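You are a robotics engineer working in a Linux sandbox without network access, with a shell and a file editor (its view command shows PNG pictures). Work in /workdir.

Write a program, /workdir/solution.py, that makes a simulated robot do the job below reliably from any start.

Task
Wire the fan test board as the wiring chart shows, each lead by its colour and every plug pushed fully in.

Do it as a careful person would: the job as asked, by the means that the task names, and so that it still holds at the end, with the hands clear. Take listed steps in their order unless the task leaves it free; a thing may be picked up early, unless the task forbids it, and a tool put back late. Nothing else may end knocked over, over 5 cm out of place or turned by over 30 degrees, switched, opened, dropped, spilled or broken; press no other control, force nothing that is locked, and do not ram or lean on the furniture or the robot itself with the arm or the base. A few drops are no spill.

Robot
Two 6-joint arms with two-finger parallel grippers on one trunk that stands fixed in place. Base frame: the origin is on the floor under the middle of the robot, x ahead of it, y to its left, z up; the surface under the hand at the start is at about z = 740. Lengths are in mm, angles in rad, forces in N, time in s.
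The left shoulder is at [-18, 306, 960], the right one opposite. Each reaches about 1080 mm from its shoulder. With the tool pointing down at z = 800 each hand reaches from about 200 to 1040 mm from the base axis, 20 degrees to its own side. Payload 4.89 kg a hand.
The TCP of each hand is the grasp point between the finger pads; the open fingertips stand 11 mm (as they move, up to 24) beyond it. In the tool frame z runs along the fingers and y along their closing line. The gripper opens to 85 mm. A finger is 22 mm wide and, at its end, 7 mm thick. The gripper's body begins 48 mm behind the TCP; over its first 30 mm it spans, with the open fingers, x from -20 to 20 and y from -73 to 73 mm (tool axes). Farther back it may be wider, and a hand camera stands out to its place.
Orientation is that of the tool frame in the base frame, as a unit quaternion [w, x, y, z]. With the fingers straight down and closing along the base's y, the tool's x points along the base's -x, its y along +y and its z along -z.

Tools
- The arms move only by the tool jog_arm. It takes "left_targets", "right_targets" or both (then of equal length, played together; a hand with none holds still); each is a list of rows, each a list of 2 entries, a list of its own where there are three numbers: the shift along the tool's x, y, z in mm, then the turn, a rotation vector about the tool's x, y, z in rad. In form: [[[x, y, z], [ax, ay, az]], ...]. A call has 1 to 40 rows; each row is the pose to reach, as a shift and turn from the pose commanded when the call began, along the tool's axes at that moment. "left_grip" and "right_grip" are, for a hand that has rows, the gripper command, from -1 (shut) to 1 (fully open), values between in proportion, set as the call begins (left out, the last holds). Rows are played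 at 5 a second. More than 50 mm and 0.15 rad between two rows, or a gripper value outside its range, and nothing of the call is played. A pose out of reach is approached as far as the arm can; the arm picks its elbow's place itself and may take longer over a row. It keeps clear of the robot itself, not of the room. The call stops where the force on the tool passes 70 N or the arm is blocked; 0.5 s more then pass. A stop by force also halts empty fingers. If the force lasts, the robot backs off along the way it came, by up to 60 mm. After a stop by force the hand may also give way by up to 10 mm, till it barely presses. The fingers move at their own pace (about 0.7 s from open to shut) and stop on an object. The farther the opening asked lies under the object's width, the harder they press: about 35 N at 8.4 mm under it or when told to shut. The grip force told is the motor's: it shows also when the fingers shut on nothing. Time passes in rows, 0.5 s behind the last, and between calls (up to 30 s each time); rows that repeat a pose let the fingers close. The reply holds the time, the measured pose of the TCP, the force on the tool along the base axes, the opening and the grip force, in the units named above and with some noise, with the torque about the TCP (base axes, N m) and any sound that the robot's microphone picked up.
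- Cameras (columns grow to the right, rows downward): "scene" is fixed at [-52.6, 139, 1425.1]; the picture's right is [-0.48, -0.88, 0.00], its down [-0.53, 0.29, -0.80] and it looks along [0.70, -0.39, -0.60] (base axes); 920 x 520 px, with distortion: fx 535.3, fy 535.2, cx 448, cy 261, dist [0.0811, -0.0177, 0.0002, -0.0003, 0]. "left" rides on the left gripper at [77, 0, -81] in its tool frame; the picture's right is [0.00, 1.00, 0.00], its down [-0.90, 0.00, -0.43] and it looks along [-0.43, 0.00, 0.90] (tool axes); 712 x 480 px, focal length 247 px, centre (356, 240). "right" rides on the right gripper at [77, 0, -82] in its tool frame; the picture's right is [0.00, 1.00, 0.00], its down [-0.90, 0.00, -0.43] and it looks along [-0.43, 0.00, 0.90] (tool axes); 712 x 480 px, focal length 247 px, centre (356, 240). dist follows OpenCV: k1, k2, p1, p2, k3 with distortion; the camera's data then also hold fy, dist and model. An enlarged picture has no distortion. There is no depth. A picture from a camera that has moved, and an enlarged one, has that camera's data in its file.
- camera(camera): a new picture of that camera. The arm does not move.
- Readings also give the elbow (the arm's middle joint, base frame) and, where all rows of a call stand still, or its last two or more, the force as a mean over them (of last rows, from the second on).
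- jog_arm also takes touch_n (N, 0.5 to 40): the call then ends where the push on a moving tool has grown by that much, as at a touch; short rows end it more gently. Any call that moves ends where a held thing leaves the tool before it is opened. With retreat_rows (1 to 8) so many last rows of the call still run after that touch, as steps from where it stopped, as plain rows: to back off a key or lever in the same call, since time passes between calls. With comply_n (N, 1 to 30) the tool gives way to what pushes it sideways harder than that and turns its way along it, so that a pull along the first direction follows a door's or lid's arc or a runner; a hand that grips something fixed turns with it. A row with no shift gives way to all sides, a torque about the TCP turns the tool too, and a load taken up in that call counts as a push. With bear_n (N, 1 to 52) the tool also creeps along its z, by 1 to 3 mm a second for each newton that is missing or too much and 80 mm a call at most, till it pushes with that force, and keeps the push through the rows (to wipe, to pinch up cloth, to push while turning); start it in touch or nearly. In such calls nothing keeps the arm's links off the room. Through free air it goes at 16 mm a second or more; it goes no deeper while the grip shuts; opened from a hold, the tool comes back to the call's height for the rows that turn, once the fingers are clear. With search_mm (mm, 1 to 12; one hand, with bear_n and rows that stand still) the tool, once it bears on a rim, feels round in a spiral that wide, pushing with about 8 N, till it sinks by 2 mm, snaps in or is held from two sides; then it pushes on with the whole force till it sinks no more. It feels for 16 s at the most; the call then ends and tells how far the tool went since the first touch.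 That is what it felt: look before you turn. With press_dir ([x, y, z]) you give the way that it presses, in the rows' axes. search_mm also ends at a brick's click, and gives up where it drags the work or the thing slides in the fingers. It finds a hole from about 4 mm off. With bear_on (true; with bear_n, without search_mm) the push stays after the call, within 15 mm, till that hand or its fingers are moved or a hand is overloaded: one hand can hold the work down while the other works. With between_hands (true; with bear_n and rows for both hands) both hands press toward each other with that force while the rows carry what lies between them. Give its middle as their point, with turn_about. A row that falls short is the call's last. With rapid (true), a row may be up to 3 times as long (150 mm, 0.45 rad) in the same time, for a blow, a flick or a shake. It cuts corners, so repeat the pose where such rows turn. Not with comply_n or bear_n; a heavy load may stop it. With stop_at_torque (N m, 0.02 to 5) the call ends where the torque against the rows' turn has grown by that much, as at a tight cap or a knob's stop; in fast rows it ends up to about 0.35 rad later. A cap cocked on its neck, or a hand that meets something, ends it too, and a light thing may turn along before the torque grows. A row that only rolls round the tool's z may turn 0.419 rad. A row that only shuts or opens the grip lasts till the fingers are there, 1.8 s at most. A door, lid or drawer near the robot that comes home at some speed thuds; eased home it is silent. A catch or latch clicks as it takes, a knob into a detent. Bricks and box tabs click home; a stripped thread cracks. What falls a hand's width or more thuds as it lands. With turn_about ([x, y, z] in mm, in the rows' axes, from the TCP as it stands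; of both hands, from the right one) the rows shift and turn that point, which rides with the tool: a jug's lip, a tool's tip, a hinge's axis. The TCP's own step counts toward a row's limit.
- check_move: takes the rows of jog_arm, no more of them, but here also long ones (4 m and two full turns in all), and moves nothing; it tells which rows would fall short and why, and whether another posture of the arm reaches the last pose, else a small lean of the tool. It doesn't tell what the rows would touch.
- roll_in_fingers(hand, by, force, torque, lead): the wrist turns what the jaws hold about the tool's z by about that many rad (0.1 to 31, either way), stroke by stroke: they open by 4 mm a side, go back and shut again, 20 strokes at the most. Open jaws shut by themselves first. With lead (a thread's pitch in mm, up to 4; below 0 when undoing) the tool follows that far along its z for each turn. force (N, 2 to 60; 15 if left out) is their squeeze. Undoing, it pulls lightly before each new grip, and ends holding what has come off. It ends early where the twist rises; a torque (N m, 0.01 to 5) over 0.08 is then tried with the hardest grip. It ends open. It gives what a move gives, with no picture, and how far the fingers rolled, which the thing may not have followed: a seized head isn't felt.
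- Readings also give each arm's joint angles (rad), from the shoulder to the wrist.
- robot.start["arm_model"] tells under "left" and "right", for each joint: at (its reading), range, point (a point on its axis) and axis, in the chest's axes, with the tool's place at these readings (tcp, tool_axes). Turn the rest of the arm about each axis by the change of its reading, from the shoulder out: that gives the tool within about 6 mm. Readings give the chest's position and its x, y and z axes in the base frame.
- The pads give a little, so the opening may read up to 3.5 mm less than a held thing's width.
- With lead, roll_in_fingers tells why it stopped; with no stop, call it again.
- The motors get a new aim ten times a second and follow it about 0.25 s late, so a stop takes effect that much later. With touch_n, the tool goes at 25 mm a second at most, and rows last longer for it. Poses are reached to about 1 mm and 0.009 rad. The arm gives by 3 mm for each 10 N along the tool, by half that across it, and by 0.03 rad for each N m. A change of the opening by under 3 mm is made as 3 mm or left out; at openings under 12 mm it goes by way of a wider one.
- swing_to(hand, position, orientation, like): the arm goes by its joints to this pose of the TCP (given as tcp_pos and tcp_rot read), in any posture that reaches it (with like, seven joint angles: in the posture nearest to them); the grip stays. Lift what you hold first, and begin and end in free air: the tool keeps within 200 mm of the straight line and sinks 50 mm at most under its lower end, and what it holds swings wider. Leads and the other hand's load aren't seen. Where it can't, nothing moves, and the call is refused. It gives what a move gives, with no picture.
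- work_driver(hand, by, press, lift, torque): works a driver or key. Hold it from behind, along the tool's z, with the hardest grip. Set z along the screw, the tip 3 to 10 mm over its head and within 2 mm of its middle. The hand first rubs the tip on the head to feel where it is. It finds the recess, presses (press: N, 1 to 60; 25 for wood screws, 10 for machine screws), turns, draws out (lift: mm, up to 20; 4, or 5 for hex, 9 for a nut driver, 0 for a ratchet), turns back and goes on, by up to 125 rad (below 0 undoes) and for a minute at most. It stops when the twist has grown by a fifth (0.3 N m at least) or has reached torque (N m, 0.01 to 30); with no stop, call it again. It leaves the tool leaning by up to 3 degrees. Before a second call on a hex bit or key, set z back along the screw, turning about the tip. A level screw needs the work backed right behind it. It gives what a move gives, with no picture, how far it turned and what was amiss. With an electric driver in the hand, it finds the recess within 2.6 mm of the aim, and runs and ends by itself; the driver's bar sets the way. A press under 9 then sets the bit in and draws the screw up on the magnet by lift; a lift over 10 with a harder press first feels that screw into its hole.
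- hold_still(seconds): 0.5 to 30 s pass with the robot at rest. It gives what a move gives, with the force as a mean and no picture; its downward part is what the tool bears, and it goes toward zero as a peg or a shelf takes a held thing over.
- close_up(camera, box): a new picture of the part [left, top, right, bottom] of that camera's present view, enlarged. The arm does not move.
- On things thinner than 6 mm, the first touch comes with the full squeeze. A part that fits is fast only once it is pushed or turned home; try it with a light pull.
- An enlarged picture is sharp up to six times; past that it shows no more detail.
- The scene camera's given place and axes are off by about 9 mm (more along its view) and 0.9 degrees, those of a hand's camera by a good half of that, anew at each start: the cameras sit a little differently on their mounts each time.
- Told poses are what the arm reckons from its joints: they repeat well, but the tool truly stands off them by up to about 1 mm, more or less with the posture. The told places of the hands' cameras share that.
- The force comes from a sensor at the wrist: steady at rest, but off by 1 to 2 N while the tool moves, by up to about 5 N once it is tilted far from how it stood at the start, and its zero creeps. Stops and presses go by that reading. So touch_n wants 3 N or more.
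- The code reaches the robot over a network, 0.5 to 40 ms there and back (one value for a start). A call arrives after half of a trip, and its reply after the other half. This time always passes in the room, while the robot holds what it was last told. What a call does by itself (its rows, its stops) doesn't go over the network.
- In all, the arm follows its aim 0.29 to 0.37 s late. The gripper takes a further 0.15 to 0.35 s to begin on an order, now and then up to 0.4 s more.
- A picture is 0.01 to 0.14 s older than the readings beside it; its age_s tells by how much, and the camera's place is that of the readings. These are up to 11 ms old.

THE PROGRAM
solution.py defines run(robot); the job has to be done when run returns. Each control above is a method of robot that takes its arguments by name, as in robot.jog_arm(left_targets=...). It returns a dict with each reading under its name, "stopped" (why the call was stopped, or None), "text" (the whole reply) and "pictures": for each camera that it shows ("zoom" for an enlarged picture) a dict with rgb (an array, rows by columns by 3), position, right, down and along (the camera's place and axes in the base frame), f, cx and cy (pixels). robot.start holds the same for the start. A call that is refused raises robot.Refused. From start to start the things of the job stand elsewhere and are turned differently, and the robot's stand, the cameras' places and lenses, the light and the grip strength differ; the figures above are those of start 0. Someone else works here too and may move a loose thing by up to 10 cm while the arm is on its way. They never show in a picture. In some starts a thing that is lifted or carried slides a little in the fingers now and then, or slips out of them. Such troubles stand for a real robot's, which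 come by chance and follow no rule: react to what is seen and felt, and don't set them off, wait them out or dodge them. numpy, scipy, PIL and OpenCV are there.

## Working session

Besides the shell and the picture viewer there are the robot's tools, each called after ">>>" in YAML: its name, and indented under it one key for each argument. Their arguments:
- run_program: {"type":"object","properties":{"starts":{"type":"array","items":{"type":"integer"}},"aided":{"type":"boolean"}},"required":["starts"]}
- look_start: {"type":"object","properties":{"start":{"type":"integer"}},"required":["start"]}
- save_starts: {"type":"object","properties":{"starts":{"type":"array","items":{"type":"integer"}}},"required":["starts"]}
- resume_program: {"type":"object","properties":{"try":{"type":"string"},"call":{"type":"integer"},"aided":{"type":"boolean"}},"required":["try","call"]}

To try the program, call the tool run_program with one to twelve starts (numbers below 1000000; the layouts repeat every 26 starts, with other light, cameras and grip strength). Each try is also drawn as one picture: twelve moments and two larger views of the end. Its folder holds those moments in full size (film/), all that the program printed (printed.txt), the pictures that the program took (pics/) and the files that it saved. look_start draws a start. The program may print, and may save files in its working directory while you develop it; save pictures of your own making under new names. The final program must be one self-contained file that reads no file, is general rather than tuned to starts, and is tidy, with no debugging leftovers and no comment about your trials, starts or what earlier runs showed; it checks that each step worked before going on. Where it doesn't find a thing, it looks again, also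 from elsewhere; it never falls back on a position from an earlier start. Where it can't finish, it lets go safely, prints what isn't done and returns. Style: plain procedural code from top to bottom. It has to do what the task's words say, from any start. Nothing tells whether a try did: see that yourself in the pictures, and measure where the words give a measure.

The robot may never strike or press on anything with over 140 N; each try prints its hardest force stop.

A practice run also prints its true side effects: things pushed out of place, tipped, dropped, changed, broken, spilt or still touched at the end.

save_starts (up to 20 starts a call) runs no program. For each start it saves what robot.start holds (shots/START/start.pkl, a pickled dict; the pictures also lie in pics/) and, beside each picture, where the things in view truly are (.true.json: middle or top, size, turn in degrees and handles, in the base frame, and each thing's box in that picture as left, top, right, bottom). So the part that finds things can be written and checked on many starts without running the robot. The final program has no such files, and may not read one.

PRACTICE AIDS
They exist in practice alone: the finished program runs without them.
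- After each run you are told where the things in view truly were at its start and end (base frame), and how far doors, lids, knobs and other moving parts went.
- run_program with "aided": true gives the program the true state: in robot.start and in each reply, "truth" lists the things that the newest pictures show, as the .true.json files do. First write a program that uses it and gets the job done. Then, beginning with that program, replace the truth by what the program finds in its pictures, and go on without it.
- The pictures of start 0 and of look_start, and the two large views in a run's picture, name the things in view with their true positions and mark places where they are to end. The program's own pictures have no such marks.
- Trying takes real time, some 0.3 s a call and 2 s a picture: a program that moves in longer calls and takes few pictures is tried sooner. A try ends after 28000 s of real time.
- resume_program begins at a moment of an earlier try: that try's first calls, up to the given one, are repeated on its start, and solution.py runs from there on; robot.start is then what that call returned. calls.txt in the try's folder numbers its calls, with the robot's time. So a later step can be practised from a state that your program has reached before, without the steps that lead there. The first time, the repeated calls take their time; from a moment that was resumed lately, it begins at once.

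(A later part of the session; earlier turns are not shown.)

```bash
cd /workdir && cat src/e_act.py src/f_run.py src/z_dbg.py
```

```text
# ---------------------------------------------------------------- taking hold

def hand_at(corner, heading, tilt, height):
    """The pose that has the fingers' lowest corner over this place, at this height."""
    rotation = attitude(heading, tilt)
    lowest = [np.copysign(FINGER_HALF_WIDTH, tilt), 0, FINGER_REACH]
    return frame(np.array([*corner, height]) - rotation @ lowest, rotation)


def footprint(pose, opening):
    """Places on the bench that the open fingers come down on, or have between them."""
    half = opening / 2 + FINGER_THICKNESS + 1
    x, y = np.meshgrid(np.arange(-13, 14.0), np.arange(-half, half + 0.1))
    end = apply(pose, np.stack([x, y, np.full_like(x, FINGER_REACH)], -1))
    return (end - pose[:3, 2] * np.maximum(8 - end[..., 2:], 0) / -pose[2, 2])[..., :2]


def backed_off(pose, by):
    return shifted(pose, -by * pose[:3, 2])


def come_down(job, arm, pose, opening):
    """Lower the open fingers to a pose by the bench. Returns whether nothing was under them."""
    if not move(job, arm, shifted(pose, [0, 0, 90]), backed_off(pose, 35), opening=opening, settle=1):
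        return False
    if move(job, arm, pose, step=5, touch_n=3.5):
        return True
    here = tool_pose(job, arm)
    move(job, arm, shifted(here, [0, 0, 1]))
    return here[2, 3] - pose[2, 3] < 4.5


def shut(job, arm):
    """Shut the fingers. Returns the width of what they hold."""
    move(job, arm, opening=0, settle=3)
    return opening_of(job, arm)


def let_go(job, arm, opening=20):
    """Open the fingers a little and draw the hand back along them."""
    move(job, arm, opening=opening, settle=2)
    move(job, arm, backed_off(tool_pose(job, arm), 60), step=25)


def set_down(job, arm, level):
    """Lower the hand to this level, or till something touches, and leave what it holds there."""
    here = tool_pose(job, arm)
    move(job, arm, shifted(here, [0, 0, level - here[2, 3]]), step=5, touch_n=4)
    let_go(job, arm)


# ---------------------------------------------------------------- plugging in

def plug_clutter(plan, colour, plug, places):
    """The area of other leads, in square mm, that lies on these places round a plug."""
    others = np.max([read_map(plan, plan.masks[name], places) for name in CHART if name != colour], 0)
    apart = outside_plug(places - plug.at, plug.heading, plug.slant) > 2.5
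    return (others + apart * read_map(plan, plan.masks[colour], places)).sum()


def plug_grip(at, heading, tilt=0.35, back=13.5):
    return hand_at(at - back * forward(heading)[:2], heading, tilt, 1.0)


def tip_in_tool(grip, at, heading):
    """Where the pin's tip is in the tool's frame once the fingers have centred the plug."""
    tip = [*(at + PIN_TIP * forward(heading)[:2]), PLUG_WIDTH / 2]
    return apply(np.linalg.inv(grip), tip) * [1, 0, 1]


def pin_at(place, tip, tilt, roll):
    """The pose that has a held plug pointing at the board, with its tip at this place."""
    rotation = attitude(0, tilt, roll)
    return frame(place - rotation @ tip, rotation)


def carry_poses(grip, tip, socket, tilt, roll):
    """The hand's way from the grip, over the seated plugs, to just before the socket."""
    u = SOCKETS[socket]
    start = apply(grip, tip)
    places = [[u + np.clip(start[0] - u, -40, 40), -40, CARRY_Z],
              [u, -PIN_GAP - 2, CARRY_Z - 8], [u, -PIN_GAP, SOCKET_Z]]
    out = min(-75 - grip[1, 3], 0)
    return [shifted(grip, [0, 0, 18]), shifted(grip, [0, out, CARRY_Z - start[2]]),
            *(pin_at(place, tip, tilt, roll) for place in places)]


def grip_options(plan, colour, plug, socket):
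    """Ways to take this plug to this socket without catching another lead."""
    options = []
    for tilt, back, opening in product((0.35, 0.22, 0.5), (13.5, 17, 11), (24, 18)):
        grip = plug_grip(plug.at, plug.heading, tilt, back)
        caught = plug_clutter(plan, colour, plug, footprint(grip, opening))
        for roll in ROLLS if caught < 20 else ():
            way = carry_poses(grip, tip_in_tool(grip, plug.at, plug.heading), socket, tilt, roll)
            poses = [backed_off(grip, 35), grip, *way[1:], shifted(way[-1], [0, PIN_GAP + PIN_LENGTH, 0])]
            cost = caught / 20 + abs(tilt - 0.35) + abs(back - 13.5) / 20 + 0.2 * (opening < 24)
            options.append(option(cost + abs(roll), poses, plug=plug, socket=socket, grip=grip,
                                  tilt=tilt, roll=roll, opening=opening))
    return options


def press(job, arm, by):
    """Aim this much farther into the board. Returns how far the hand really went."""
    before = tool_pose(job, arm)[1, 3]
    move(job, arm, shifted(np.linalg.inv(arm.board) @ arm.aim, [0, by, 0]), step=4, settle=1)
    return tool_pose(job, arm)[1, 3] - before


def ease_off(job, arm):
    move(job, arm, tool_pose(job, arm))


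def press_till_snap(job, arm):
    """Push the held plug on, step by step. Returns whether it snapped home."""
    for _ in range(10):
        if job.snapped or -tool_force(job, arm)[1] > PUSH_LIMIT or opening_of(job, arm) < 6:
            break
        press(job, arm, 4)
    ease_off(job, arm)
    return job.snapped


def push_home(job, arm):
    """Bring the held plug into the socket before it, feeling for the hole if it meets the rim."""
    job.snapped = False
    start = tool_pose(job, arm)
    move(job, arm, shifted(start, [0, PIN_GAP + PIN_LENGTH + 4, 0]), step=3, touch_n=4)
    blocked = not job.snapped and press(job, arm, 8) < 2.5
    if blocked and tool_pose(job, arm)[1, 3] - start[1, 3] < PIN_GAP + 7:
        ease_off(job, arm)
        move(job, arm, settle=9, bear_n=12, search_mm=6, press_dir=tool_pose(job, arm)[1, :3].tolist())
        arm.aim = measured_pose(job.reading, arm.name)
        if "sank" not in job.reading["text"]:
            return job.snapped
    return press_till_snap(job, arm)


def plug_in(job, arm, choice):
    """Pick a plug up and push it into its socket, else lay it back. Returns whether it is seated."""
    if not come_down(job, arm, choice.grip, choice.opening) or abs(shut(job, arm) - PLUG_WIDTH) > 1.5:
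        let_go(job, arm, choice.opening)
        return False
    grip = tool_pose(job, arm)
    tip = tip_in_tool(grip, choice.plug.at, choice.plug.heading)
    way = carry_poses(grip, tip, choice.socket, choice.tilt, choice.roll)
    if move(job, arm, *way, step=10, touch_n=PULL_LIMIT):
        if push_home(job, arm):
            let_go(job, arm)
            return True
        move(job, arm, way[-1], step=5)
    if opening_of(job, arm) > 2:
        here = tool_pose(job, arm)
        raised = shifted(here, [0, min(way[-3][1, 3] - here[1, 3], 0), way[1][2, 3] - here[2, 3]])
        move(job, arm, raised, way[1], step=10, touch_n=PULL_LIMIT)
        set_down(job, arm, grip[2, 3] + 1)
    else:
        let_go(job, arm)
    return False


def seat_options(socket, out=0.0):
    """The hand's poses on a plug that stands so far out of this socket, and once it is home."""
    options = []
    for tilt, roll in product((0.35, 0.22, 0.5), ROLLS):
        tip = tip_in_tool(plug_grip(np.zeros(2), 0, tilt), np.zeros(2), 0)
        home = pin_at([SOCKETS[socket], PIN_LENGTH, SOCKET_Z], tip, tilt, roll)
        options.append(option(abs(tilt - 0.35) + abs(roll), [shifted(home, [0, -out, 0]), home]))
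    return options


def press_again(job, socket, out):
    """Take hold of a plug that stands out of its socket and push it home."""
    choice = easiest(job, seat_options(socket, out))
    if choice is None:
        return False
    take_over(job, choice.arm)
    job.snapped = False
    if come_down(job, job.arm, choice.poses[0], 20) and abs(shut(job, job.arm) - PLUG_WIDTH) < 5:
        press_till_snap(job, job.arm)
    let_go(job, job.arm)
    return job.snapped


# ---------------------------------------------------------------- drawing a lead by its cord

def seats_of(job, colour):
    """Where this lead's cord leaves its seated plugs."""
    return [np.array([SOCKETS[socket], SLEEVE_END - BODY_HALF])
            for socket in CHART[colour] if socket in job.seated]


def other_leads(plan, colour):
    return np.max([mask for name, mask in plan.masks.items() if name != colour], 0)


def pinch_options(job, colour, plugs):
    """Ways to pinch the cord: by its middle if both ends are loose, else close behind the plug."""
    plan = job.bench
    others = other_leads(plan, colour)
    wanted = CORD_LENGTH / 2 if len(plugs) == 2 else 15
    options = []
    for plug in plugs:
        cord = trace_cord(plan, colour, plug)
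        for k in range(2, len(cord), 2):
            at, heading = cord[k]
            if at[1] < BENCH_D[0] + 10 or 5 * k > CORD_LENGTH * 0.6:
                break
            stretch = np.array([place for place, _ in cord[max(k - 7, 0):k + 8]]) - plan.corner
            own = cv2.polylines(np.zeros_like(others), [stretch.round().astype(np.int32)], False, 1, 11)
            clutter = np.maximum(others, plan.masks[colour] * (1 - own))
            at = at - 4 * slant_at(plan, at)
            for flip, skew, tilt in product((0, np.pi), (0, 0.6, -0.6), (0.1, 0.4, -0.4, -0.7, -0.95)):
                way = heading + flip + skew
                corner = at - np.sign(tilt) * (2 + 8 * (abs(tilt) < 0.2)) * forward(way)[:2]
                pose = hand_at(corner, way, tilt, -1.0)
                opening = 24 if skew else 18
                caught = read_map(plan, clutter, footprint(pose, opening)).sum()
                cost = caught / 15 + abs(5 * k - wanted) / 100 + 0.6 * abs(tilt) + abs(skew)
                options.append(option(cost + 0.1 * abs(wrap(way)), [backed_off(pose, 35), pose],
                                      at=at, length=5 * k + 5, opening=opening))
    return options


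def trail(plug, start, ends):
    """Where a plug ends, and its heading, if its cord is drawn from one place to each of the ends."""
    length = np.linalg.norm(plug.at - start) * 1.05
    at = np.tile(plug.at, (len(ends), 1))
    for part in np.linspace(0.05, 1, 20):
        hand = start + part * (ends - start)
        gap = at - hand
        at = hand + gap * np.minimum(1, length / (np.linalg.norm(gap, axis=1, keepdims=True) + 1e-6))
    return at, np.arctan2(-gap[:, 0], gap[:, 1])


def haul_options(job, colour, plugs, pinch, arms):
    """Ways to draw a pinched cord so that its plugs end in the open, where these arms reach them."""
    plan = job.bench
    room = cv2.distanceTransform((other_leads(plan, colour) < 0.5).astype(np.uint8), cv2.DIST_L2, 3)
    ends = np.array([pinch.at + distance * forward(way)[:2] for distance in range(30, 330, 25)
                     for way in np.radians(np.arange(0, 360, 15))])
    allowed = (ends > [-150, -460]).all(1) & (ends < [650, -80]).all(1)
    for seat in seats_of(job, colour):
        allowed &= np.linalg.norm(ends - seat, axis=1) < CORD_LENGTH - pinch.length - 25
    ends = ends[allowed]
    if not len(ends):
        return []
    costs = np.linalg.norm(ends - pinch.at, axis=1) / 400
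    middle = np.mean([SOCKETS[socket] for socket in CHART[colour]])
    spins = 0
    for plug in plugs:
        spots, headings = trail(plug, pinch.at, ends)
        grips = [plug_grip(spot, heading) for spot, heading in zip(spots, headings)]
        reach = np.min([strain(arm, grips, in_the_way(job)) for arm in arms], 0)
        beside = np.array([[0, 0], [-12, 0], [12, 0], [0, -40]])
        crowding = np.maximum(26 - read_map(plan, room, spots[:, None] + beside), 0).mean(1)
        costs += (np.minimum(reach, 3) + crowding / 12 + 0.3 * np.abs(headings)
                  + np.clip(spots[:, 1] - OPEN_D + 25, 0, 150) / 35 + np.maximum(-275 - spots[:, 1], 0) / 10
                  + np.abs(spots[:, 0] - middle) / 600
                  + 3 * (np.linalg.norm(spots - plug.at, axis=1) < 20)) / len(plugs)
        gap = plug.at - pinch.at
        spins = spins + wrap(headings - np.arctan2(-gap[0], gap[1])) / len(plugs)
    options = []
    for k, part in product(np.argsort(costs)[:60], (1, 0.5, 0)):
        spin = turn("z", part * spins[k])
        moved = frame([*ends[k], 0] - spin @ [*pinch.at, 0], spin) @ pinch.poses[1]
        options.append(option(pinch.cost + costs[k] + 0.3 * (1 - part) * abs(spins[k]),
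                              [*pinch.poses, shifted(moved, [0, 0, 20]), shifted(moved, [0, 0, 4])],
                              opening=pinch.opening))
    return options


def spread_out(pinches):
    """The best few pinches that differ in their place or in the hand's attitude."""
    kept = []
    for pinch in pinches:
        if len(kept) < 4 and all(np.linalg.norm(pinch.poses[0][:3, 3] - other.poses[0][:3, 3]) > 30
                                 for other in kept):
            kept.append(pinch)
    return kept


def draw_out(job, colour, plugs):
    """Draw a lead's loose plugs by the cord into the open, clear of the other leads and in reach."""
    pinch = easiest(job, pinch_options(job, colour, plugs))
    if pinch is None:
        return
    take_over(job, pinch.arm)
    arm = job.arm
    places = np.array([pinch.at, *(plug.at for plug in plugs)])
    look_closer(job, (places.min(0) + places.max(0)) / 2, np.ptp(places, axis=0).max() / 2 + 50)
    plugs = find_plugs(job.bench, colour)[:len(plugs)]
    takers = [taker for taker in job.arms
              if all(feasible(job, taker, seat_options(socket)) for socket in open_sockets(job, colour))]
    options = [haul for pinch in spread_out(feasible(job, arm, pinch_options(job, colour, plugs)))
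               for haul in haul_options(job, colour, plugs, pinch, takers or job.arms)]
    haul = confirmed(job, arm, feasible(job, arm, options))
    if haul is None:
        return
    _, pinching, lifted, laid = haul.poses
    if come_down(job, arm, pinching, haul.opening) and 0.3 < shut(job, arm) < 8:
        move(job, arm, shifted(tool_pose(job, arm), [0, 0, 18]), lifted, step=10, touch_n=PULL_LIMIT)
        set_down(job, arm, laid[2, 3] + 2)
    else:
        let_go(job, arm)


# ---------------------------------------------------------------- the job

def open_sockets(job, colour):
    return sorted((socket for socket in CHART[colour] if socket not in job.seated), key=SOCKETS.get)


def span(colour):
    return sorted(SOCKETS[socket] for socket in CHART[colour])


def encloses_others(colour):
    first, last = span(colour)
    return any(first < u < last for u in SOCKETS.values())


def check_row(job, sockets):
    """Look down on these sockets: note which hold their plug, and push home any that stands out."""
    colours = {socket: colour for colour in CHART for socket in CHART[colour]}
    plan = empty_map((-70, 580), (-130, 30), SOCKET_Z)
    standing_out = {}
    for first, last in ((-20, 175), (175, 365), (365, 530)):
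        group = [socket for socket in sockets if first < SOCKETS[socket] < last]
        if group:
            overlook(job, job.arm, np.array([(first + last) / 2, -40, SOCKET_Z]), 330, [0], [0])
            scan(job, job.arm, plan, (first - 30, last + 30), (-110, 10), OBSTACLES)
        for socket in group:
            out = plug_stands_out(plan, colours[socket], socket)
            job.seated.discard(socket)
            if out is not None and out < 3:
                job.seated.add(socket)
            elif out is not None:
                standing_out[socket] = out
    for socket, out in standing_out.items():
        if press_again(job, socket, out):
            job.seated.add(socket)


def loose_plugs(job, colour):
    """The lead's loose plugs. If any is missing from the map, it is looked for from elsewhere."""
    def missing():
        return len(find_plugs(job.bench, colour)) < len(open_sockets(job, colour))

    places = [(u, -90) for u in span(colour)] + [(-100, -20), (610, -20), (250, -130), (0, -250),
                                                 (250, -260), (520, -250)]
    for at in places:
        if not missing():
            break
        look_closer(job, at, 150)
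    if missing():
        check_row(job, open_sockets(job, colour))
    return find_plugs(job.bench, colour)[:len(open_sockets(job, colour))]


def plugging_options(job, colour, plugs):
    """Ways to seat one of these plugs.

    The two ends stay uncrossed, and the one goes first that opens the cord's loop on its way:
    that leaves the other end lying where it is.
    """
    sockets = open_sockets(job, colour)
    plugs = sorted(plugs, key=lambda plug: plug.at[0])
    options = []
    for (rank, plug), socket in product(enumerate(plugs), sockets):
        extra = 0
        if len(plugs) == 2:
            opened = (SOCKETS[socket] - plugs[1 - rank].at[0]) * (1 if rank else -1)
            extra = 1.5 * (socket != sockets[rank]) + abs(opened - 210) / 100
        for choice in grip_options(job.bench, colour, plug, socket):
            choice.cost += extra
            options.append(choice)
    return options


def advance(job, colour):
    """Seat one plug of this lead, or else draw the lead to where it can be picked up."""
    plugs = loose_plugs(job, colour)
    choice = easiest(job, plugging_options(job, colour, plugs))
    if choice:
        take_over(job, choice.arm)
        look_closer(job, choice.plug.at - 25 * forward(choice.plug.heading)[:2])
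        plugs = find_plugs(job.bench, colour)[:len(plugs)]
        plug = next((plug for plug in plugs if np.linalg.norm(plug.at - choice.plug.at) < 25), None)
        if plug is None:
            return
        options = grip_options(job.bench, colour, plug, choice.socket)
        choice = confirmed(job, job.arm, feasible(job, job.arm, options))
    if choice is None:
        draw_out(job, colour, plugs)
    elif plug_in(job, job.arm, choice):
        job.seated.add(choice.socket)


def make_room(job, colour):
    """Draw back one lead that this lead's loop would cover. Returns whether there was one.

    A lead that will span others is itself drawn back, so that it is laid over their loops
    from outside and not dragged under them.
    """
    first, last = span(colour)
    for other in reversed(WORK_ORDER):
        if len(open_sockets(job, other)) < 2 or job.drawn_back[other] >= 2:
            continue
        plugs = find_plugs(job.bench, other)[:2]
        near = [plug.at[0] for plug in plugs if plug.at[1] > OPEN_D]
        if (near and encloses_others(colour) if other == colour
                else any(first - 45 < u < last + 45 for u in near)):
            job.drawn_back[other] += 1
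            draw_out(job, other, plugs)
            return True
    return False


def wire(job, colour):
    for _ in range(9):
        if not open_sockets(job, colour):
            return
        survey(job)
        if not make_room(job, colour):
            advance(job, colour)


def run(robot):
    job = SimpleNamespace(robot=robot, reading=robot.start, snapped=False, arm=None, seated=set(),
                          bench=None, drawn_back=dict.fromkeys(CHART, 0),
                          arms=[make_arm(robot.start, name) for name in HANDS])
    if not find_board(job):
        print("Not done: the test board was not found, so no lead is wired.")
        return
    for _ in range(ROUNDS):
        for colour in WORK_ORDER:
            wire(job, colour)
        check_row(job, SOCKETS)
        if len(job.seated) == len(SOCKETS):
            break
    park(job, job.arm)
    missing = [f"{colour} in {socket}" for colour in CHART for socket in open_sockets(job, colour)]
    print("Not done: no plug " + ", ".join(missing) + "." if missing else "All 14 plugs are seated.")


# ======== DEBUG ========
import pickle as _pk, time as _tm, traceback as _tb
_log=open('log.txt','w'); _J={}; _n=[0]
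def _L(*a):
    j=_J.get('job'); print('%6.1f'%(j.reading['time_s'] if j else 0),*a,file=_log,flush=True)
_r=lambda x,k=1: np.round(np.asarray(x,float),k).tolist()
_PAL={'red':(255,40,40),'brown':(150,90,40),'yellow':(255,230,0),'green':(0,200,60),'blue':(40,90,255),'purple':(190,60,230),'white':(255,255,255)}
def _pl(p): return None if p is None else '(%.1f %.1f h%d s%.2f)'%(*p.at,np.degrees(p.heading),p.score)
def _wrap(name,before=None,after=None):
    f=globals()[name]
    def g(*a,**k):
        if before: before(*a,**k)
        r=f(*a,**k)
        if after: after(r,*a,**k)
        return r
    globals()[name]=g
def _mv(r,job,arm,*t,**k):
    _J['job']=job
    if ('touch_n' in k or 'bear_n' in k or not r or k.get('opening')==0):
        T=tool_pose(job,arm); txt=job.reading['text']
        extra=[l for l in txt.split('\n') if not l.startswith(('left_','right_','time_s','chest','right joints','left joints'))]
        _L('   mv',arm.name[0],'ok' if r else 'STOP',{a:b for a,b in k.items() if a in('touch_n','bear_n','opening')},'at',_r(T[:3,3]),'to',_r(t[-1][:3,3]) if t else '', 'F',_r(tool_force(job,arm)),'op',opening_of(job,arm),' | '.join(extra)[:230])
_wrap('move',after=_mv)
def _pt(r,plan,view,tool,boxes):
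    _n[0]+=1
    cv2.imwrite('w%03d.jpg'%_n[0],view.rgb[...,::-1],[1,97])
    v=SimpleNamespace(**vars(view)); v.rgb=None
    _pk.dump((vars(v),tool,boxes,plan.points[0,0,2]),open('w%03d.pkl'%_n[0],'wb'))
_wrap('paint',after=_pt)
_wrap('survey',after=lambda r,job:_L('survey w',_n[0]-1,_n[0]))
_wrap('look_closer',after=lambda r,job,at,*a:_L(' closer',_r(at,0),'w',_n[0]))
_wrap('advance',before=lambda job,c:_L('ADVANCE',c))
_wrap('loose_plugs',after=lambda r,job,c:_L(' plugs',[_pl(p) for p in r]))
_wrap('take_over',after=lambda r,job,arm:_J.get('arm') is arm or (_J.update(arm=arm,job=job),_L('ARM',arm.name,arm.calibrated,_r(arm.board[:3,3]),_r(arm.camera_fix[:3,3]))))
_wrap('plug_in',before=lambda job,arm,c:_L(' plug_in',arm.name,_pl(c.plug),c.socket,'tilt',c.tilt,'roll',c.roll,'open',c.opening,'cost %.2f'%c.cost),after=lambda r,job,arm,c:_L(' SEATED' if r else ' FAILED',c.socket))
_wrap('draw_out',before=lambda job,c,ps:_L('TOW',c,'w',_n[0],[_pl(p) for p in ps]))
_wrap('confirmed',after=lambda r,job,arm,o:(r is None or r is not o[0]) and _L('  unconfirmed',len(o),None if r is None else [x is r for x in o].index(True)))
_tt=tip_in_tool
def _hand(job,arm):
    _J['h']=_J.get('h',0)+1
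    z=job.robot.close_up(camera=arm.name,box=[296,260,416,340]); cv2.imwrite('h%03d.jpg'%_J['h'],z['pictures']['zoom']['rgb'][...,::-1],[1,95])
    T=measured_pose(job.reading,arm.name)
    _pk.dump((T,np.linalg.inv(T)@camera_pose(z['pictures']['zoom'])@arm.camera_fix,{k:v for k,v in z['pictures']['zoom'].items() if k!='rgb'},z.get('truth')),open('h%03d.pkl'%_J['h'],'wb'))
def _ph0(job,arm): _J['s']=tool_pose(job,arm); _J['pr']=[]; _hand(job,arm)
_wrap('press',after=lambda r,job,arm,by:_J.setdefault('pr',[]).append('%.1f/%d'%(tool_pose(job,arm)[1,3]-_J['s'][1,3]-PIN_GAP,-tool_force(job,arm)[1])) or _J.update(F=tool_force(job,arm)))
_wrap('push_home',before=_ph0,after=lambda r,job,arm:_L('  push',r,'h',_J['h'],' '.join(_J['pr']),'delta',_r(tool_pose(job,arm)[:3,3]-_J['s'][:3,3]-[0,PIN_GAP,0]),'F',_r(_J.get('F',0),0)))
_wrap('plug_stands_out',after=lambda r,plan,c,s:_J.setdefault('ins',[]).append(r if r is None else round(r,1)))
_wrap('check_row',after=lambda r,job,s:_L('ROW w',_n[0],_J.pop('ins',None)))
_run=run
def run(robot):
    try: _run(robot)
    except Exception:
        _L(_tb.format_exc()); print(_tb.format_exc()[-600:])
    _L('END cpu',_tm.process_time())
```

>>> run_program:
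  starts: [2,6,5,10]

```text
start 2: the program ran to its end; ended at 774 s after 639 calls; force stops 0; side effects: none; picture: runs/012_start2/film.png
truly, at the start (base frame, mm): brown test lead middle [741.0, -42.0, 743.0]; brown test plug middle [785.0, -154.0, 746.0], turned -170.0 degrees; brown test plug middle [738.0, -163.0, 746.0], turned -170.0 degrees; blue test lead middle [443.0, -53.0, 743.0]; blue test plug middle [512.0, -153.0, 746.0], turned -157.0 degrees; blue test plug middle [468.0, -172.0, 746.0], turned -157.0 degrees; white test lead middle [998.0, -109.0, 743.0]; white test plug middle [1019.0, -228.0, 746.0], turned 179.0 degrees; white test plug middle [971.0, -227.0, 746.0], turned 179.0 degrees; yellow test lead middle [672.0, -84.0, 743.0]; yellow test plug middle [692.0, -203.0, 746.0], turned 178.0 degrees; yellow test plug middle [644.0, -201.0, 746.0], turned 178.0 degrees; red test lead middle [830.0, 6.0, 743.0]; red test plug middle [906.0, -87.0, 746.0], turned -152.0 degrees; red test plug middle [864.0, -110.0, 746.0], turned -152.0 degrees; green test lead middle [586.0, -41.0, 743.0]
truly, at the end (base frame, mm): brown test lead middle [806.0, -149.0, 767.0]; brown test plug middle [832.0, -263.0, 792.0], turned 180.0 degrees; brown test plug middle [776.0, -263.0, 792.0], turned -180.0 degrees; blue test lead middle [716.0, -148.0, 767.0]; blue test plug middle [742.0, -263.0, 792.0], turned -180.0 degrees; blue test plug middle [686.0, -262.0, 792.0], turned 180.0 degrees; white test lead middle [757.0, -211.0, 792.0]; white test plug middle [934.0, -263.0, 792.0], turned -179.0 degrees; white test plug middle [584.0, -263.0, 792.0], turned 180.0 degrees; yellow test lead middle [860.0, -94.0, 755.0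]; yellow test plug middle [900.0, -263.0, 792.0], turned -180.0 degrees; yellow test plug middle [701.0, -56.0, 746.0], turned 91.0 degrees; red test lead middle [759.0, -158.0, 773.0]; red test plug middle [866.0, -263.0, 792.0], turned -180.0 degrees; red test plug middle [652.0, -263.0, 792.0], turned 180.0 degrees; green test lead middle [489.0, -150.0, 771.0]
Not done: no plug yellow in MOTOR MED.

start 6: the program ran to its end; ended at 678 s after 394 calls; force stops 0; side effects: none; picture: runs/012_start6/film.png
truly, at the start (base frame, mm): brown test lead middle [665.0, 572.0, 743.0]; brown test plug middle [771.0, 512.0, 746.0], turned -131.0 degrees; brown test plug middle [739.0, 476.0, 746.0], turned -131.0 degrees; blue test lead middle [394.0, 380.0, 743.0]; blue test plug middle [510.0, 346.0, 746.0], turned -118.0 degrees; blue test plug middle [488.0, 303.0, 746.0], turned -118.0 degrees; white test lead middle [931.0, 710.0, 743.0]; white test plug middle [1011.0, 619.0, 746.0], turned -150.0 degrees; white test plug middle [969.0, 595.0, 746.0], turned -150.0 degrees; yellow test lead middle [620.0, 496.0, 743.0]; yellow test plug middle [713.0, 420.0, 746.0], turned -141.0 degrees; yellow test plug middle [676.0, 389.0, 746.0], turned -141.0 degrees; red test lead middle [725.0, 672.0, 743.0]; red test plug middle [826.0, 605.0, 746.0], turned -135.0 degrees; red test plug middle [792.0, 571.0, 746.0], turned -135.0 degrees; green test lead middle [501.0, 466.0, 743.0]
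truly, at the end (base frame, mm): brown test lead middle [742.0, 532.0, 767.0]; brown test plug middle [845.0, 473.0, 792.0], turned -135.0 degrees; brown test plug middle [805.0, 434.0, 792.0], turned -135.0 degrees; blue test lead middle [682.0, 473.0, 766.0]; blue test plug middle [782.0, 409.0, 792.0], turned -135.0 degrees; blue test plug middle [741.0, 371.0, 792.0], turned -135.0 degrees; white test lead middle [754.0, 459.0, 792.0]; white test plug middle [670.0, 297.0, 792.0], turned -135.0 degrees; white test plug middle [917.0, 545.0, 792.0], turned -133.0 degrees; yellow test lead middle [729.0, 485.0, 779.0]; yellow test plug middle [893.0, 521.0, 792.0], turned -134.0 degrees; yellow test plug middle [694.0, 322.0, 792.0], turned -136.0 degrees; red test lead middle [719.0, 495.0, 772.0]; red test plug middle [869.0, 497.0, 792.0], turned -135.0 degrees; red test plug middle [718.0, 346.0, 792.0], turned -135.0 degrees; green test lead middle [521.0, 310.0, 771.0]
All 14 plugs are seated.

start 5: the program ran to its end; ended at 1057 s after 2826 calls; force stops 0; side effects: none; picture: runs/012_start5/film.png
truly, at the start (base frame, mm): brown test lead middle [737.0, -138.0, 743.0]; brown test plug middle [817.0, -228.0, 746.0], turned -150.0 degrees; brown test plug middle [775.0, -252.0, 746.0], turned -150.0 degrees; blue test lead middle [435.0, -135.0, 745.0]; blue test plug middle [491.0, -237.0, 746.0], turned -158.0 degrees; blue test plug middle [446.0, -255.0, 746.0], turned -158.0 degrees; white test lead middle [1027.0, -120.0, 743.0]; white test plug middle [1019.0, -240.0, 746.0], turned 165.0 degrees; white test plug middle [973.0, -228.0, 746.0], turned 165.0 degrees; yellow test lead middle [606.0, -96.0, 744.0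]; yellow test plug middle [692.0, -186.0, 746.0], turned -149.0 degrees; yellow test plug middle [651.0, -202.0, 746.0], turned -145.0 degrees; red test lead middle [843.0, -146.0, 743.0]; red test plug middle [914.0, -245.0, 746.0], turned -156.0 degrees; red test plug middle [870.0, -264.0, 746.0], turned -156.0 degrees; green test lead middle [529.0, -96.0, 744.0]
truly, at the end (base frame, mm): brown test lead middle [806.0, -198.0, 768.0]; brown test plug middle [832.0, -313.0, 792.0], turned 180.0 degrees; brown test plug middle [776.0, -313.0, 792.0], turned 180.0 degrees; blue test lead middle [723.0, -200.0, 768.0]; blue test plug middle [742.0, -313.0, 792.0], turned -180.0 degrees; blue test plug middle [686.0, -313.0, 792.0], turned 180.0 degrees; white test lead middle [1027.0, -120.0, 743.0]; white test plug middle [1019.0, -240.0, 746.0], turned 165.0 degrees; white test plug middle [973.0, -228.0, 746.0], turned 165.0 degrees; yellow test lead middle [573.0, -56.0, 750.0]; yellow test plug middle [437.0, -146.0, 747.0], turned 75.0 degrees; yellow test plug middle [606.0, 58.0, 634.0], turned 54.0 degrees; red test lead middle [693.0, -143.0, 756.0]; red test plug middle [858.0, -76.0, 746.0], turned -81.0 degrees; red test plug middle [652.0, -313.0, 792.0], turned 180.0 degrees; green test lead middle [496.0, -214.0, 772.0]
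Not done: no plug brown in SWITCH IN, brown in SUPPLY L, blue in SUPPLY N, blue in MOTOR COM, white in SWITCH 1, white in MOTOR LOW, yellow in SWITCH 2, yellow in MOTOR MED, red in SWITCH 3, red in MOTOR HIGH, green in MOTOR MAIN, green in CAPACITOR B, purple in MOTOR AUX, purple in CAPACITOR A.

start 10: the program ran to its end; ended at 920 s after 1204 calls; force stops 1, the hardest at 70 N; side effects: none; picture: runs/012_start10/film.png
truly, at the start (base frame, mm): brown test lead middle [775.0, -19.0, 744.0]; brown test plug middle [783.0, -140.0, 746.0], turned 172.0 degrees; brown test plug middle [736.0, -133.0, 746.0], turned 172.0 degrees; blue test lead middle [477.0, -83.0, 743.0]; blue test plug middle [530.0, -192.0, 746.0], turned -166.0 degrees; blue test plug middle [483.0, -204.0, 746.0], turned -166.0 degrees; white test lead middle [1035.0, -126.0, 743.0]; white test plug middle [1076.0, -239.0, 746.0], turned -172.0 degrees; white test plug middle [1028.0, -246.0, 746.0], turned -172.0 degrees; yellow test lead middle [730.0, -92.0, 743.0]; yellow test plug middle [734.0, -213.0, 746.0], turned 171.0 degrees; yellow test plug middle [687.0, -205.0, 746.0], turned 171.0 degrees; red test lead middle [875.0, 6.0, 742.0]; red test plug middle [886.0, -114.0, 746.0], turned 174.0 degrees; red test plug middle [838.0, -109.0, 746.0], turned 174.0 degrees; green test lead middle [620.0, -153.0, 743.0]
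truly, at the end (base frame, mm): brown test lead middle [810.0, -207.0, 760.0]; brown test plug middle [882.0, -313.0, 792.0], turned -179.0 degrees; brown test plug middle [766.0, -176.0, 746.0], turned 41.0 degrees; blue test lead middle [768.0, -198.0, 769.0]; blue test plug middle [792.0, -313.0, 792.0], turned -180.0 degrees; blue test plug middle [736.0, -313.0, 792.0], turned 180.0 degrees; white test lead middle [836.0, -29.0, 746.0]; white test plug middle [947.0, -91.0, 746.0], turned -126.0 degrees; white test plug middle [916.0, -104.0, 747.0], turned -121.0 degrees; yellow test lead middle [664.0, -134.0, 757.0]; yellow test plug middle [764.0, -104.0, 747.0], turned -164.0 degrees; yellow test plug middle [668.0, -313.0, 792.0], turned 180.0 degrees; red test lead middle [872.0, 6.0, 742.0]; red test plug middle [885.0, -114.0, 746.0], turned 175.0 degrees; red test plug middle [839.0, -111.0, 746.0], turned 177.0 degrees; green test lead middle [537.0, -199.0, 770.0]
Not done: no plug brown in SWITCH IN, brown in SUPPLY L, blue in SUPPLY N, blue in MOTOR COM, white in SWITCH 1, white in MOTOR LOW, yellow in SWITCH 2, yellow in MOTOR MED, red in SWITCH 3, red in MOTOR HIGH.
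```

```bash
cd /workdir && cat lg.py && python lg.py 012_start2 | cut -c1-220
```

```text
import sys,re
f=sys.argv[1]; a=float(sys.argv[2]) if len(sys.argv)>2 else 0; b=float(sys.argv[3]) if len(sys.argv)>3 else 1e9
full=len(sys.argv)>4
for l in open(f'runs/{f}/log.txt'):
    try: t=float(l[:7])
    except: print(l.rstrip()); continue
    if not a<=t<=b: continue
    l=l.rstrip()
    if 'survey' in l and not full: sv=l.split()[-1]; continue
    if ' mv ' in l:
        if not full:
            if ' ok ' in l and "'opening': 0" not in l: continue
            if "'opening': 0" in l and re.search(r'op 1[12]\.',l): continue
            if "'touch_n': 4}" in l or 'snap' in l: continue
        l=re.sub(r'stopped in row \d+ \(\w+ hand\): ','',l)
        l=l.replace('the force on the tool changed by as much as was asked','TOUCH').replace('; the commanded pose now lies on the row\'s line, as far along as the tool got','').replace('; the commanded pose is now the measured one','').replace('it sank and bears again, or is held from two sides','SANK').replace(' tool went since the first touch','')
        l=re.sub(r"[{}']",'',l)
    elif not full and (' closer' in l or ' plugs [' in l and l.count('(')>0 or 'SEATED' in l): continue
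    if 'ADVANCE' in l and not full: l+=' w'+sv
    print(re.sub(r' +',' ',l)[:230])
 18.6 ARM right True [934.3, -274.9, 740.4] [-0.3, -5.2, -5.9]
 20.8 TOW red w 2 ['(70.8 -166.6 h27 s0.96)', '(28.5 -189.2 h28 s0.96)']
 32.9 mv r ok opening: 0 at [158.3, -334.7, 24.5] to F [1.0, 0.4, 2.9] op 2.7
 45.7 ADVANCE brown w5
 51.0 plug_in right (149.5 -122.8 h9 s0.89) SWITCH IN tilt 0.35 roll 0 open 24 cost 0.09
 74.5 push True h 1 7.4/6 8.8/15 10.2/21 13.9/21 delta [-0.0, 13.8, 0.2] F [-1.0, -21.0, 1.0]
 79.8 ADVANCE brown w8
 83.8 plug_in right (199.0 -99.7 h-46 s0.95) SUPPLY L tilt 0.35 roll 0 open 24 cost 0.09
 106.9 push True h 2 7.1/6 10.7/8 12.0/14 16.7/13 delta [-0.3, 16.7, 0.7] F [-1.0, -14.0, 2.0]
 112.2 TOW yellow w 11 ['(290.5 -75.4 h0 s0.88)', '(242.7 -74.0 h0 s0.83)']
 116.0 unconfirmed 559 3
 122.5 mv r STOP touch_n: 3.5 at [231.9, -243.3, 24.5] to [232.0, -243.9, 23.8] F [0.7, 0.8, 1.7] op 17.7 TOUCH
 125.3 mv r ok opening: 0 at [231.1, -244.0, 25.5] to F [0.5, 0.6, 0.9] op 2.0
 141.0 ADVANCE blue w14
 146.2 plug_in right (423.2 -124.2 h22 s0.95) SUPPLY N tilt 0.35 roll 0 open 24 cost 0.00
 174.5 push True h 3 7.9/3 9.6/9 14.2/9 delta [0.5, 14.2, -1.4] F [-0.0, -9.0, -1.0]
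 180.0 ADVANCE blue w17
 184.2 plug_in right (450.2 -96.2 h-56 s0.97) MOTOR COM tilt 0.35 roll 0 open 24 cost 0.00
 211.2 push True h 4 8.0/4 9.3/10 13.1/12 delta [-0.1, 13.1, 0.9] F [-1.0, -13.0, 2.0]
 216.3 TOW green w 20 ['(374.2 -117.5 h0 s0.98)', '(326.3 -117.0 h0 s0.97)']
 227.7 mv r STOP touch_n: 3.5 at [369.8, -307.1, 24.6] to [370.2, -306.5, 23.8] F [0.1, -0.1, 2.0] op 17.7 TOUCH
 230.6 mv r ok opening: 0 at [369.4, -306.9, 25.7] to F [0.4, 0.6, 1.7] op 2.0
 244.6 ADVANCE purple w23
 250.0 plug_in right (605.5 -23.1 h-13 s0.94) MOTOR AUX tilt 0.5 roll 0 open 24 cost 0.18
 277.5 push True h 5 9.1/5 10.7/12 15.5/11 delta [0.9, 15.3, -0.3] F [3.0, -11.0, -1.0]
 282.8 ADVANCE purple w26
 287.8 plug_in right (647.2 -33.7 h-41 s0.96) CAPACITOR A tilt 0.5 roll 0 open 24 cost 0.23
 315.0 push True h 6 11.3/8 15.2/10 delta [0.5, 15.2, 0.2] F [-0.0, -10.0, -1.0]
 320.7 ADVANCE green w29
 325.2 plug_in right (389.8 -243.0 h9 s0.93) CAPACITOR B tilt 0.35 roll 0 open 24 cost 0.23
 352.9 push True h 7 10.1/9 11.6/16 15.5/16 delta [-0.2, 15.5, 0.4] F [2.0, -17.0, 0.0]
 358.6 ADVANCE green w32
 362.1 plug_in right (314.1 -232.5 h90 s0.96) MOTOR MAIN tilt 0.35 roll 0 open 24 cost 0.00
 390.5 push True h 8 10.7/9 12.1/15 16.3/18 delta [0.1, 16.2, 0.1] F [-0.0, -18.0, -2.0]
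 395.8 ADVANCE red w35
 400.0 plug_in right (136.3 -247.3 h31 s0.93) MOTOR HIGH tilt 0.35 roll 0 open 24 cost 0.00
 429.8 push True h 9 8.6/5 9.7/12 10.9/19 15.5/20 delta [-0.4, 15.5, 1.0] F [-1.0, -20.0, 0.0]
 434.9 ADVANCE red w38
 438.6 plug_in right (59.6 -267.9 h109 s0.96) SWITCH 3 tilt 0.35 roll 0.15 open 24 cost 0.15
 468.7 push True h 10 9.8/6 13.2/7 15.1/12 delta [0.3, 15.1, 0.8] F [3.0, -12.0, 1.0]
 474.2 ADVANCE yellow w41
 478.5 plug_in right (220.5 -249.1 h11 s0.89) SWITCH 2 tilt 0.35 roll 0.15 open 24 cost 0.54
 508.5 push True h 11 7.7/2 9.7/6 13.9/6 delta [0.3, 13.8, -0.8] F [1.0, -7.0, -3.0]
 515.2 ADVANCE yellow w44
 518.6 unconfirmed 72 None
 518.6 TOW yellow w 45 ['(277.3 -208.5 h-86 s0.95)']
 531.2 mv r ok opening: 0 at [169.8, -217.6, 24.8] to F [1.3, 0.4, 0.5] op 2.7
 545.8 ADVANCE yellow w48
 550.6 unconfirmed 48 None
 550.6 TOW yellow w 49 ['(193.4 -242.9 h-88 s0.95)']
 553.7 unconfirmed 602 None
 557.6 ADVANCE yellow w52
 561.5 unconfirmed 48 None
 561.5 TOW yellow w 53 ['(193.6 -242.8 h-88 s0.96)']
 564.3 unconfirmed 555 None
 567.7 ADVANCE yellow w56
 571.7 unconfirmed 48 None
 571.7 TOW yellow w 57 ['(193.3 -242.8 h-88 s0.96)']
 574.6 unconfirmed 581 None
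 578.4 ADVANCE yellow w60
 582.7 unconfirmed 48 None
 582.7 TOW yellow w 61 ['(193.4 -242.9 h-88 s0.96)']
 585.6 unconfirmed 581 None
 589.4 ADVANCE yellow w64
 593.5 unconfirmed 48 None
 593.5 TOW yellow w 65 ['(193.5 -242.4 h-86 s0.96)']
 596.3 unconfirmed 555 None
 599.9 ADVANCE yellow w68
 603.7 unconfirmed 48 None
 603.7 TOW yellow w 69 ['(193.6 -242.9 h-88 s0.96)']
 606.2 unconfirmed 555 None
 609.7 ADVANCE yellow w72
 613.8 unconfirmed 48 None
 613.8 TOW yellow w 73 ['(193.4 -242.9 h-88 s0.96)']
 616.5 unconfirmed 601 None
 620.1 TOW white w 76 ['(-85.5 -48.9 h0 s0.99)', '(-37.5 -50.4 h0 s0.98)']
 631.4 mv r STOP touch_n: 3.5 at [-39.4, -237.2, 25.9] to [-40.3, -236.6, 25.2] F [1.4, 0.8, -0.4] op 18.0 TOUCH
 634.1 mv r ok opening: 0 at [-39.2, -237.0, 26.8] to F [1.1, 1.2, -1.3] op 2.4
 653.5 ADVANCE white w79
 653.5 TOW white w 79 ['(39.6 -254.1 h43 s0.86)', '(66.7 -255.4 h55 s0.84)']
 666.7 mv r ok opening: 0 at [184.5, -345.2, 24.6] to F [0.9, 0.4, 1.1] op 2.7
 683.2 ADVANCE white w82
 687.2 plug_in right (176.0 -290.1 h85 s0.99) SWITCH 1 tilt 0.22 roll 0.15 open 24 cost 0.30
 721.0 push True h 12 8.0/3 9.8/6 11.7/11 15.6/11 delta [1.1, 15.5, -1.4] F [3.0, -11.0, -2.0]
 726.7 ADVANCE white w85
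 729.5 plug_in right (156.9 -240.3 h-4 s0.93) MOTOR LOW tilt 0.35 roll 0 open 24 cost 0.44
 760.3 push True h 13 6.9/5 8.3/12 9.6/18 13.7/19 delta [0.2, 13.8, 1.7] F [1.0, -19.0, 1.0]
 769.9 ROW w 89 [np.float64(-0.5), np.float64(-0.1), np.float64(-0.1), np.float64(-0.8), np.float64(-1.1), np.float64(-1.3), np.float64(0.1), np.float64(-0.8), None, np.float64(-0.6), np.float64(-1.0), np.float64(-1.1), 
 773.9 END cpu 98.845590015
```

View /workdir/runs/012_start6/film.png

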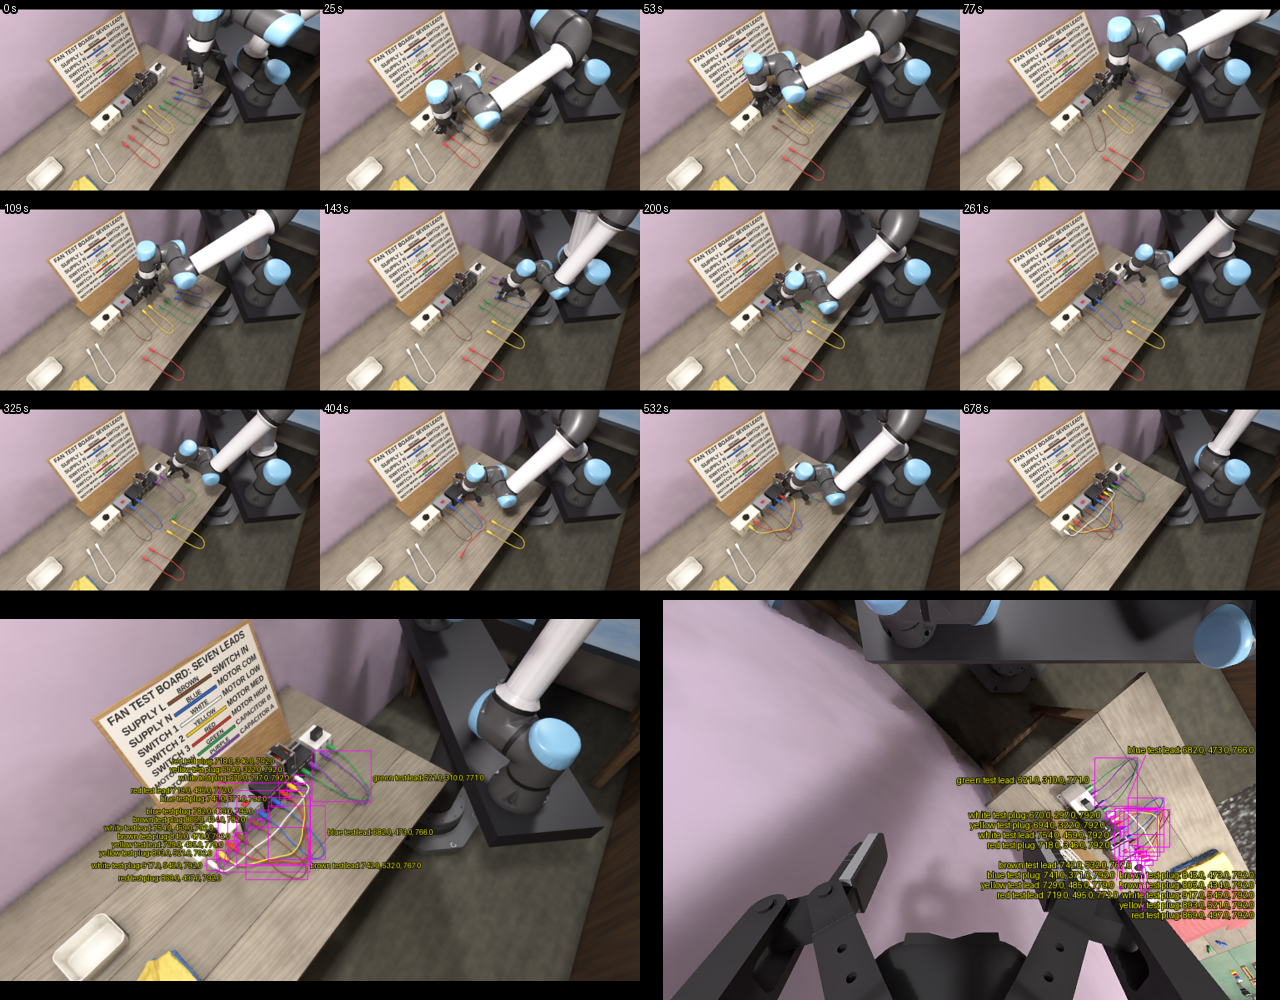

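```bash
cd /workdir && ls runs/012_start2 | head -20 | tr '\n' ' '; grep -n check_move runs/012_start2/calls.txt | sed -n 150,153p | cut -c1-900; python lg.py 012_start5 | cut -c1-200 | awk 'NR<75'
```

```text
calls.txt film film.png h001.jpg h001.pkl h002.jpg h002.pkl h003.jpg h003.pkl h004.jpg h004.pkl h005.jpg h005.pkl h006.jpg h006.pkl h007.jpg h007.pkl h008.jpg h008.pkl h009.jpg 431:431 583.5 s check_move
432:432 583.5 s check_move
433:433 583.6 s check_move
434:434 583.6 s check_move
 18.6 ARM right True [934.3, -325.1, 740.6] [5.3, 4.1, 0.1]
 20.8 TOW red w 2 ['(65.3 -62.6 h24 s0.96)', '(21.4 -82.1 h24 s0.96)']
 32.2 mv r STOP touch_n: 3.5 at [140.8, -232.1, 24.8] to [141.2, -233.2, 23.8] F [0.2, -0.2, 1.4] op 18.1 TOUCH
 35.0 mv r ok opening: 0 at [140.5, -232.3, 25.7] to F [-0.0, 0.2, 0.9] op 2.5
 51.8 ADVANCE brown w5
 57.4 plug_in right (118.2 -98.8 h29 s0.93) SWITCH IN tilt 0.35 roll 0 open 24 cost 0.10
 79.9 push True h 1 8.2/6 10.0/12 14.6/13 delta [-0.1, 14.6, 0.0] F [3.0, -14.0, 0.0]
 85.7 ADVANCE brown w8
 90.0 plug_in right (164.9 -54.5 h-14 s0.96) SUPPLY L tilt 0.35 roll 0 open 24 cost 0.00
 110.7 push True h 2 7.9/8 9.4/14 13.5/14 delta [-0.4, 13.4, 0.1] F [1.0, -14.0, 0.0]
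 116.0 TOW yellow w 11 ['(284.9 -124.7 h34 s0.95)', '(244.3 -141.8 h31 s0.90)']
 119.9 unconfirmed 580 3
 128.3 mv r ok opening: 0 at [333.2, -287.6, 24.4] to F [1.3, -0.1, 2.8] op 3.2
 142.2 ADVANCE blue w14
 147.6 plug_in right (443.8 -89.9 h22 s0.94) SUPPLY N tilt 0.35 roll 0 open 24 cost 0.06
 177.4 push True h 3 8.4/5 10.4/12 14.1/12 delta [0.3, 14.1, 0.8] F [1.0, -13.0, 2.0]
 182.6 ADVANCE blue w17
 203.0 ARM left True [933.8, -327.6, 740.1] [-2.0, 1.1, -8.4]
 204.7 plug_in left (474.2 -109.9 h-72 s0.96) MOTOR COM tilt 0.5 roll 0 open 24 cost 0.34
 248.6 push False h 4 6.4/12 delta [0.0, 8.8, -0.3] F [4.0, -13.0, 4.0]
 268.4 FAILED MOTOR COM
 272.4 ADVANCE blue w20
 276.6 plug_in left (473.7 -109.1 h-73 s0.96) MOTOR COM tilt 0.5 roll 0 open 24 cost 0.16
 306.5 push True h 5 5.2/9 5.3/19 5.6/29 14.9/14 delta [-0.1, 14.9, -0.6] F [4.0, -15.0, 2.0]
 311.9 TOW green w 23 ['(388.6 -151.9 h2 s0.88)', '(323.8 -212.9 h2 s0.79)']
 322.1 mv l STOP touch_n: 3.5 at [424.1, -346.5, 25.4] to [423.9, -346.6, 23.8] F [0.2, 0.0, 0.4] op 18.1 TOUCH
 324.9 mv l ok opening: 0 at [424.0, -346.7, 26.7] to F [-0.5, -0.0, 0.1] op 3.2
 337.0 ADVANCE purple w26
 343.0 unconfirmed 0 None
 362.2 ROW w 35 [None, None]
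 362.2 TOW purple w 35 ['(415.0 -149.7 h28 s0.78)']
 370.6 mv l STOP touch_n: 3.5 at [444.0, -202.3, 25.7] to [444.0, -202.2, 23.8] F [-0.0, 0.3, 0.7] op 18.1 TOUCH
 373.4 mv l ok opening: 0 at [444.3, -202.2, 26.7] to F [-0.3, 0.2, -0.1] op 3.2
 385.8 ADVANCE purple w38
 385.8 TOW purple w 38 ['(422.5 -228.2 h0 s0.90)', '(440.2 -247.3 h4 s0.88)']
 396.4 mv l STOP touch_n: 3.5 at [451.0, -346.3, 25.4] to [451.9, -346.3, 23.8] F [0.1, 0.3, 0.0] op 18.4 TOUCH
 399.4 mv l ok opening: 0 at [451.2, -346.5, 26.5] to F [-0.1, 0.1, -0.3] op 2.9
 409.1 ADVANCE purple w41
 414.1 plug_in left (453.6 -271.8 h4 s0.94) CAPACITOR A tilt 0.35 roll 0 open 24 cost 0.00
 442.5 push True h 6 9.9/8 13.1/10 14.8/15 delta [0.2, 14.7, 0.3] F [2.0, -16.0, 4.0]
 448.0 ADVANCE purple w44
 452.1 plug_in left (350.0 -146.3 h59 s0.94) MOTOR AUX tilt 0.35 roll 0 open 24 cost 0.00
 478.1 push True h 7 8.4/5 9.8/13 13.7/15 15.2/22 delta [0.5, 15.2, 0.0] F [7.0, -22.0, 3.0]
 483.4 ADVANCE green w47
 487.7 plug_in left (393.2 -239.8 h9 s0.96) CAPACITOR B tilt 0.35 roll 0 open 24 cost 0.01
 515.3 push True h 8 8.3/4 10.9/12 14.7/12 delta [0.4, 14.7, 0.2] F [6.0, -13.0, 4.0]
 521.0 ADVANCE green w50
 521.0 TOW green w 50 ['(323.3 -214.2 h55 s0.84)']
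 532.8 mv l STOP touch_n: 3.5 at [448.1, -258.0, 25.8] to [449.3, -258.2, 23.8] F [0.3, -0.3, 0.6] op 18.1 TOUCH
 535.5 mv l ok opening: 0 at [448.1, -258.1, 26.8] to F [-0.3, -0.0, -0.6] op 2.9
 550.8 ADVANCE green w53
 550.8 TOW green w 53 ['(487.9 -215.9 h49 s0.75)']
 562.9 mv l STOP touch_n: 3.5 at [583.2, -247.5, 25.4] to [583.4, -247.8, 23.8] F [0.5, -0.1, 0.5] op 18.1 TOUCH
 565.7 mv l ok opening: 0 at [583.3, -247.4, 26.6] to F [0.5, 0.1, -0.9] op 2.9
 576.7 ADVANCE green w56
 576.7 TOW green w 56 ['(527.0 -219.0 h63 s0.75)']
 588.3 mv l STOP touch_n: 3.5 at [626.2, -230.2, 25.5] to [627.2, -229.6, 23.8] F [0.3, 0.1, 0.2] op 18.1 TOUCH
 591.1 mv l ok opening: 0 at [626.2, -230.2, 26.6] to F [0.2, -0.1, -0.3] op 2.9
 613.5 ADVANCE green w59
 613.5 TOW green w 59 ['(380.5 -293.7 h129 s0.81)']
 625.4 mv l STOP touch_n: 3.5 at [471.0, -216.9, 25.6] to [470.9, -216.9, 23.8] F [0.5, 0.2, 0.4] op 18.1 TOUCH
 628.1 mv l ok opening: 0 at [470.8, -216.9, 26.6] to F [0.9, 0.2, -0.3] op 3.2
 642.8 ADVANCE green w62
 642.8 TOW green w 62 ['(337.7 -261.8 h130 s0.77)']
 653.0 mv l STOP touch_n: 3.5 at [380.7, -161.0, 27.5] to [380.1, -160.9, 23.8] F [1.0, -0.1, 1.1] op 18.1 TOUCH
 655.8 mv l ok opening: 0 at [380.8, -161.1, 27.8] to F [0.5, -0.1, -1.0] op 2.9
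 670.4 ADVANCE green w65
 674.2 plug_in left (400.5 -252.1 h70 s0.85) MOTOR MAIN tilt 0.35 roll 0 open 24 cost 0.03
 702.7 push True h 9 9.3/9 10.9/17 15.1/15 delta [0.1, 15.0, 0.0] F [3.0, -16.0, 2.0]
 708.0 ADVANCE red w68
 718.5 plug_in left (146.8 -253.1 h15 s0.86) MOTOR HIGH tilt 0.35 roll 0 open 24 cost 0.27
 748.6 push True h 10 8.4/8 9.5/15 13.7/15 delta [0.5, 13.7, 0.4] F [5.0, -15.0, 1.0]
 753.9 ADVANCE red w72
 753.9 TOW red w 72 ['(78.3 -248.1 h99 s0.79)']
```

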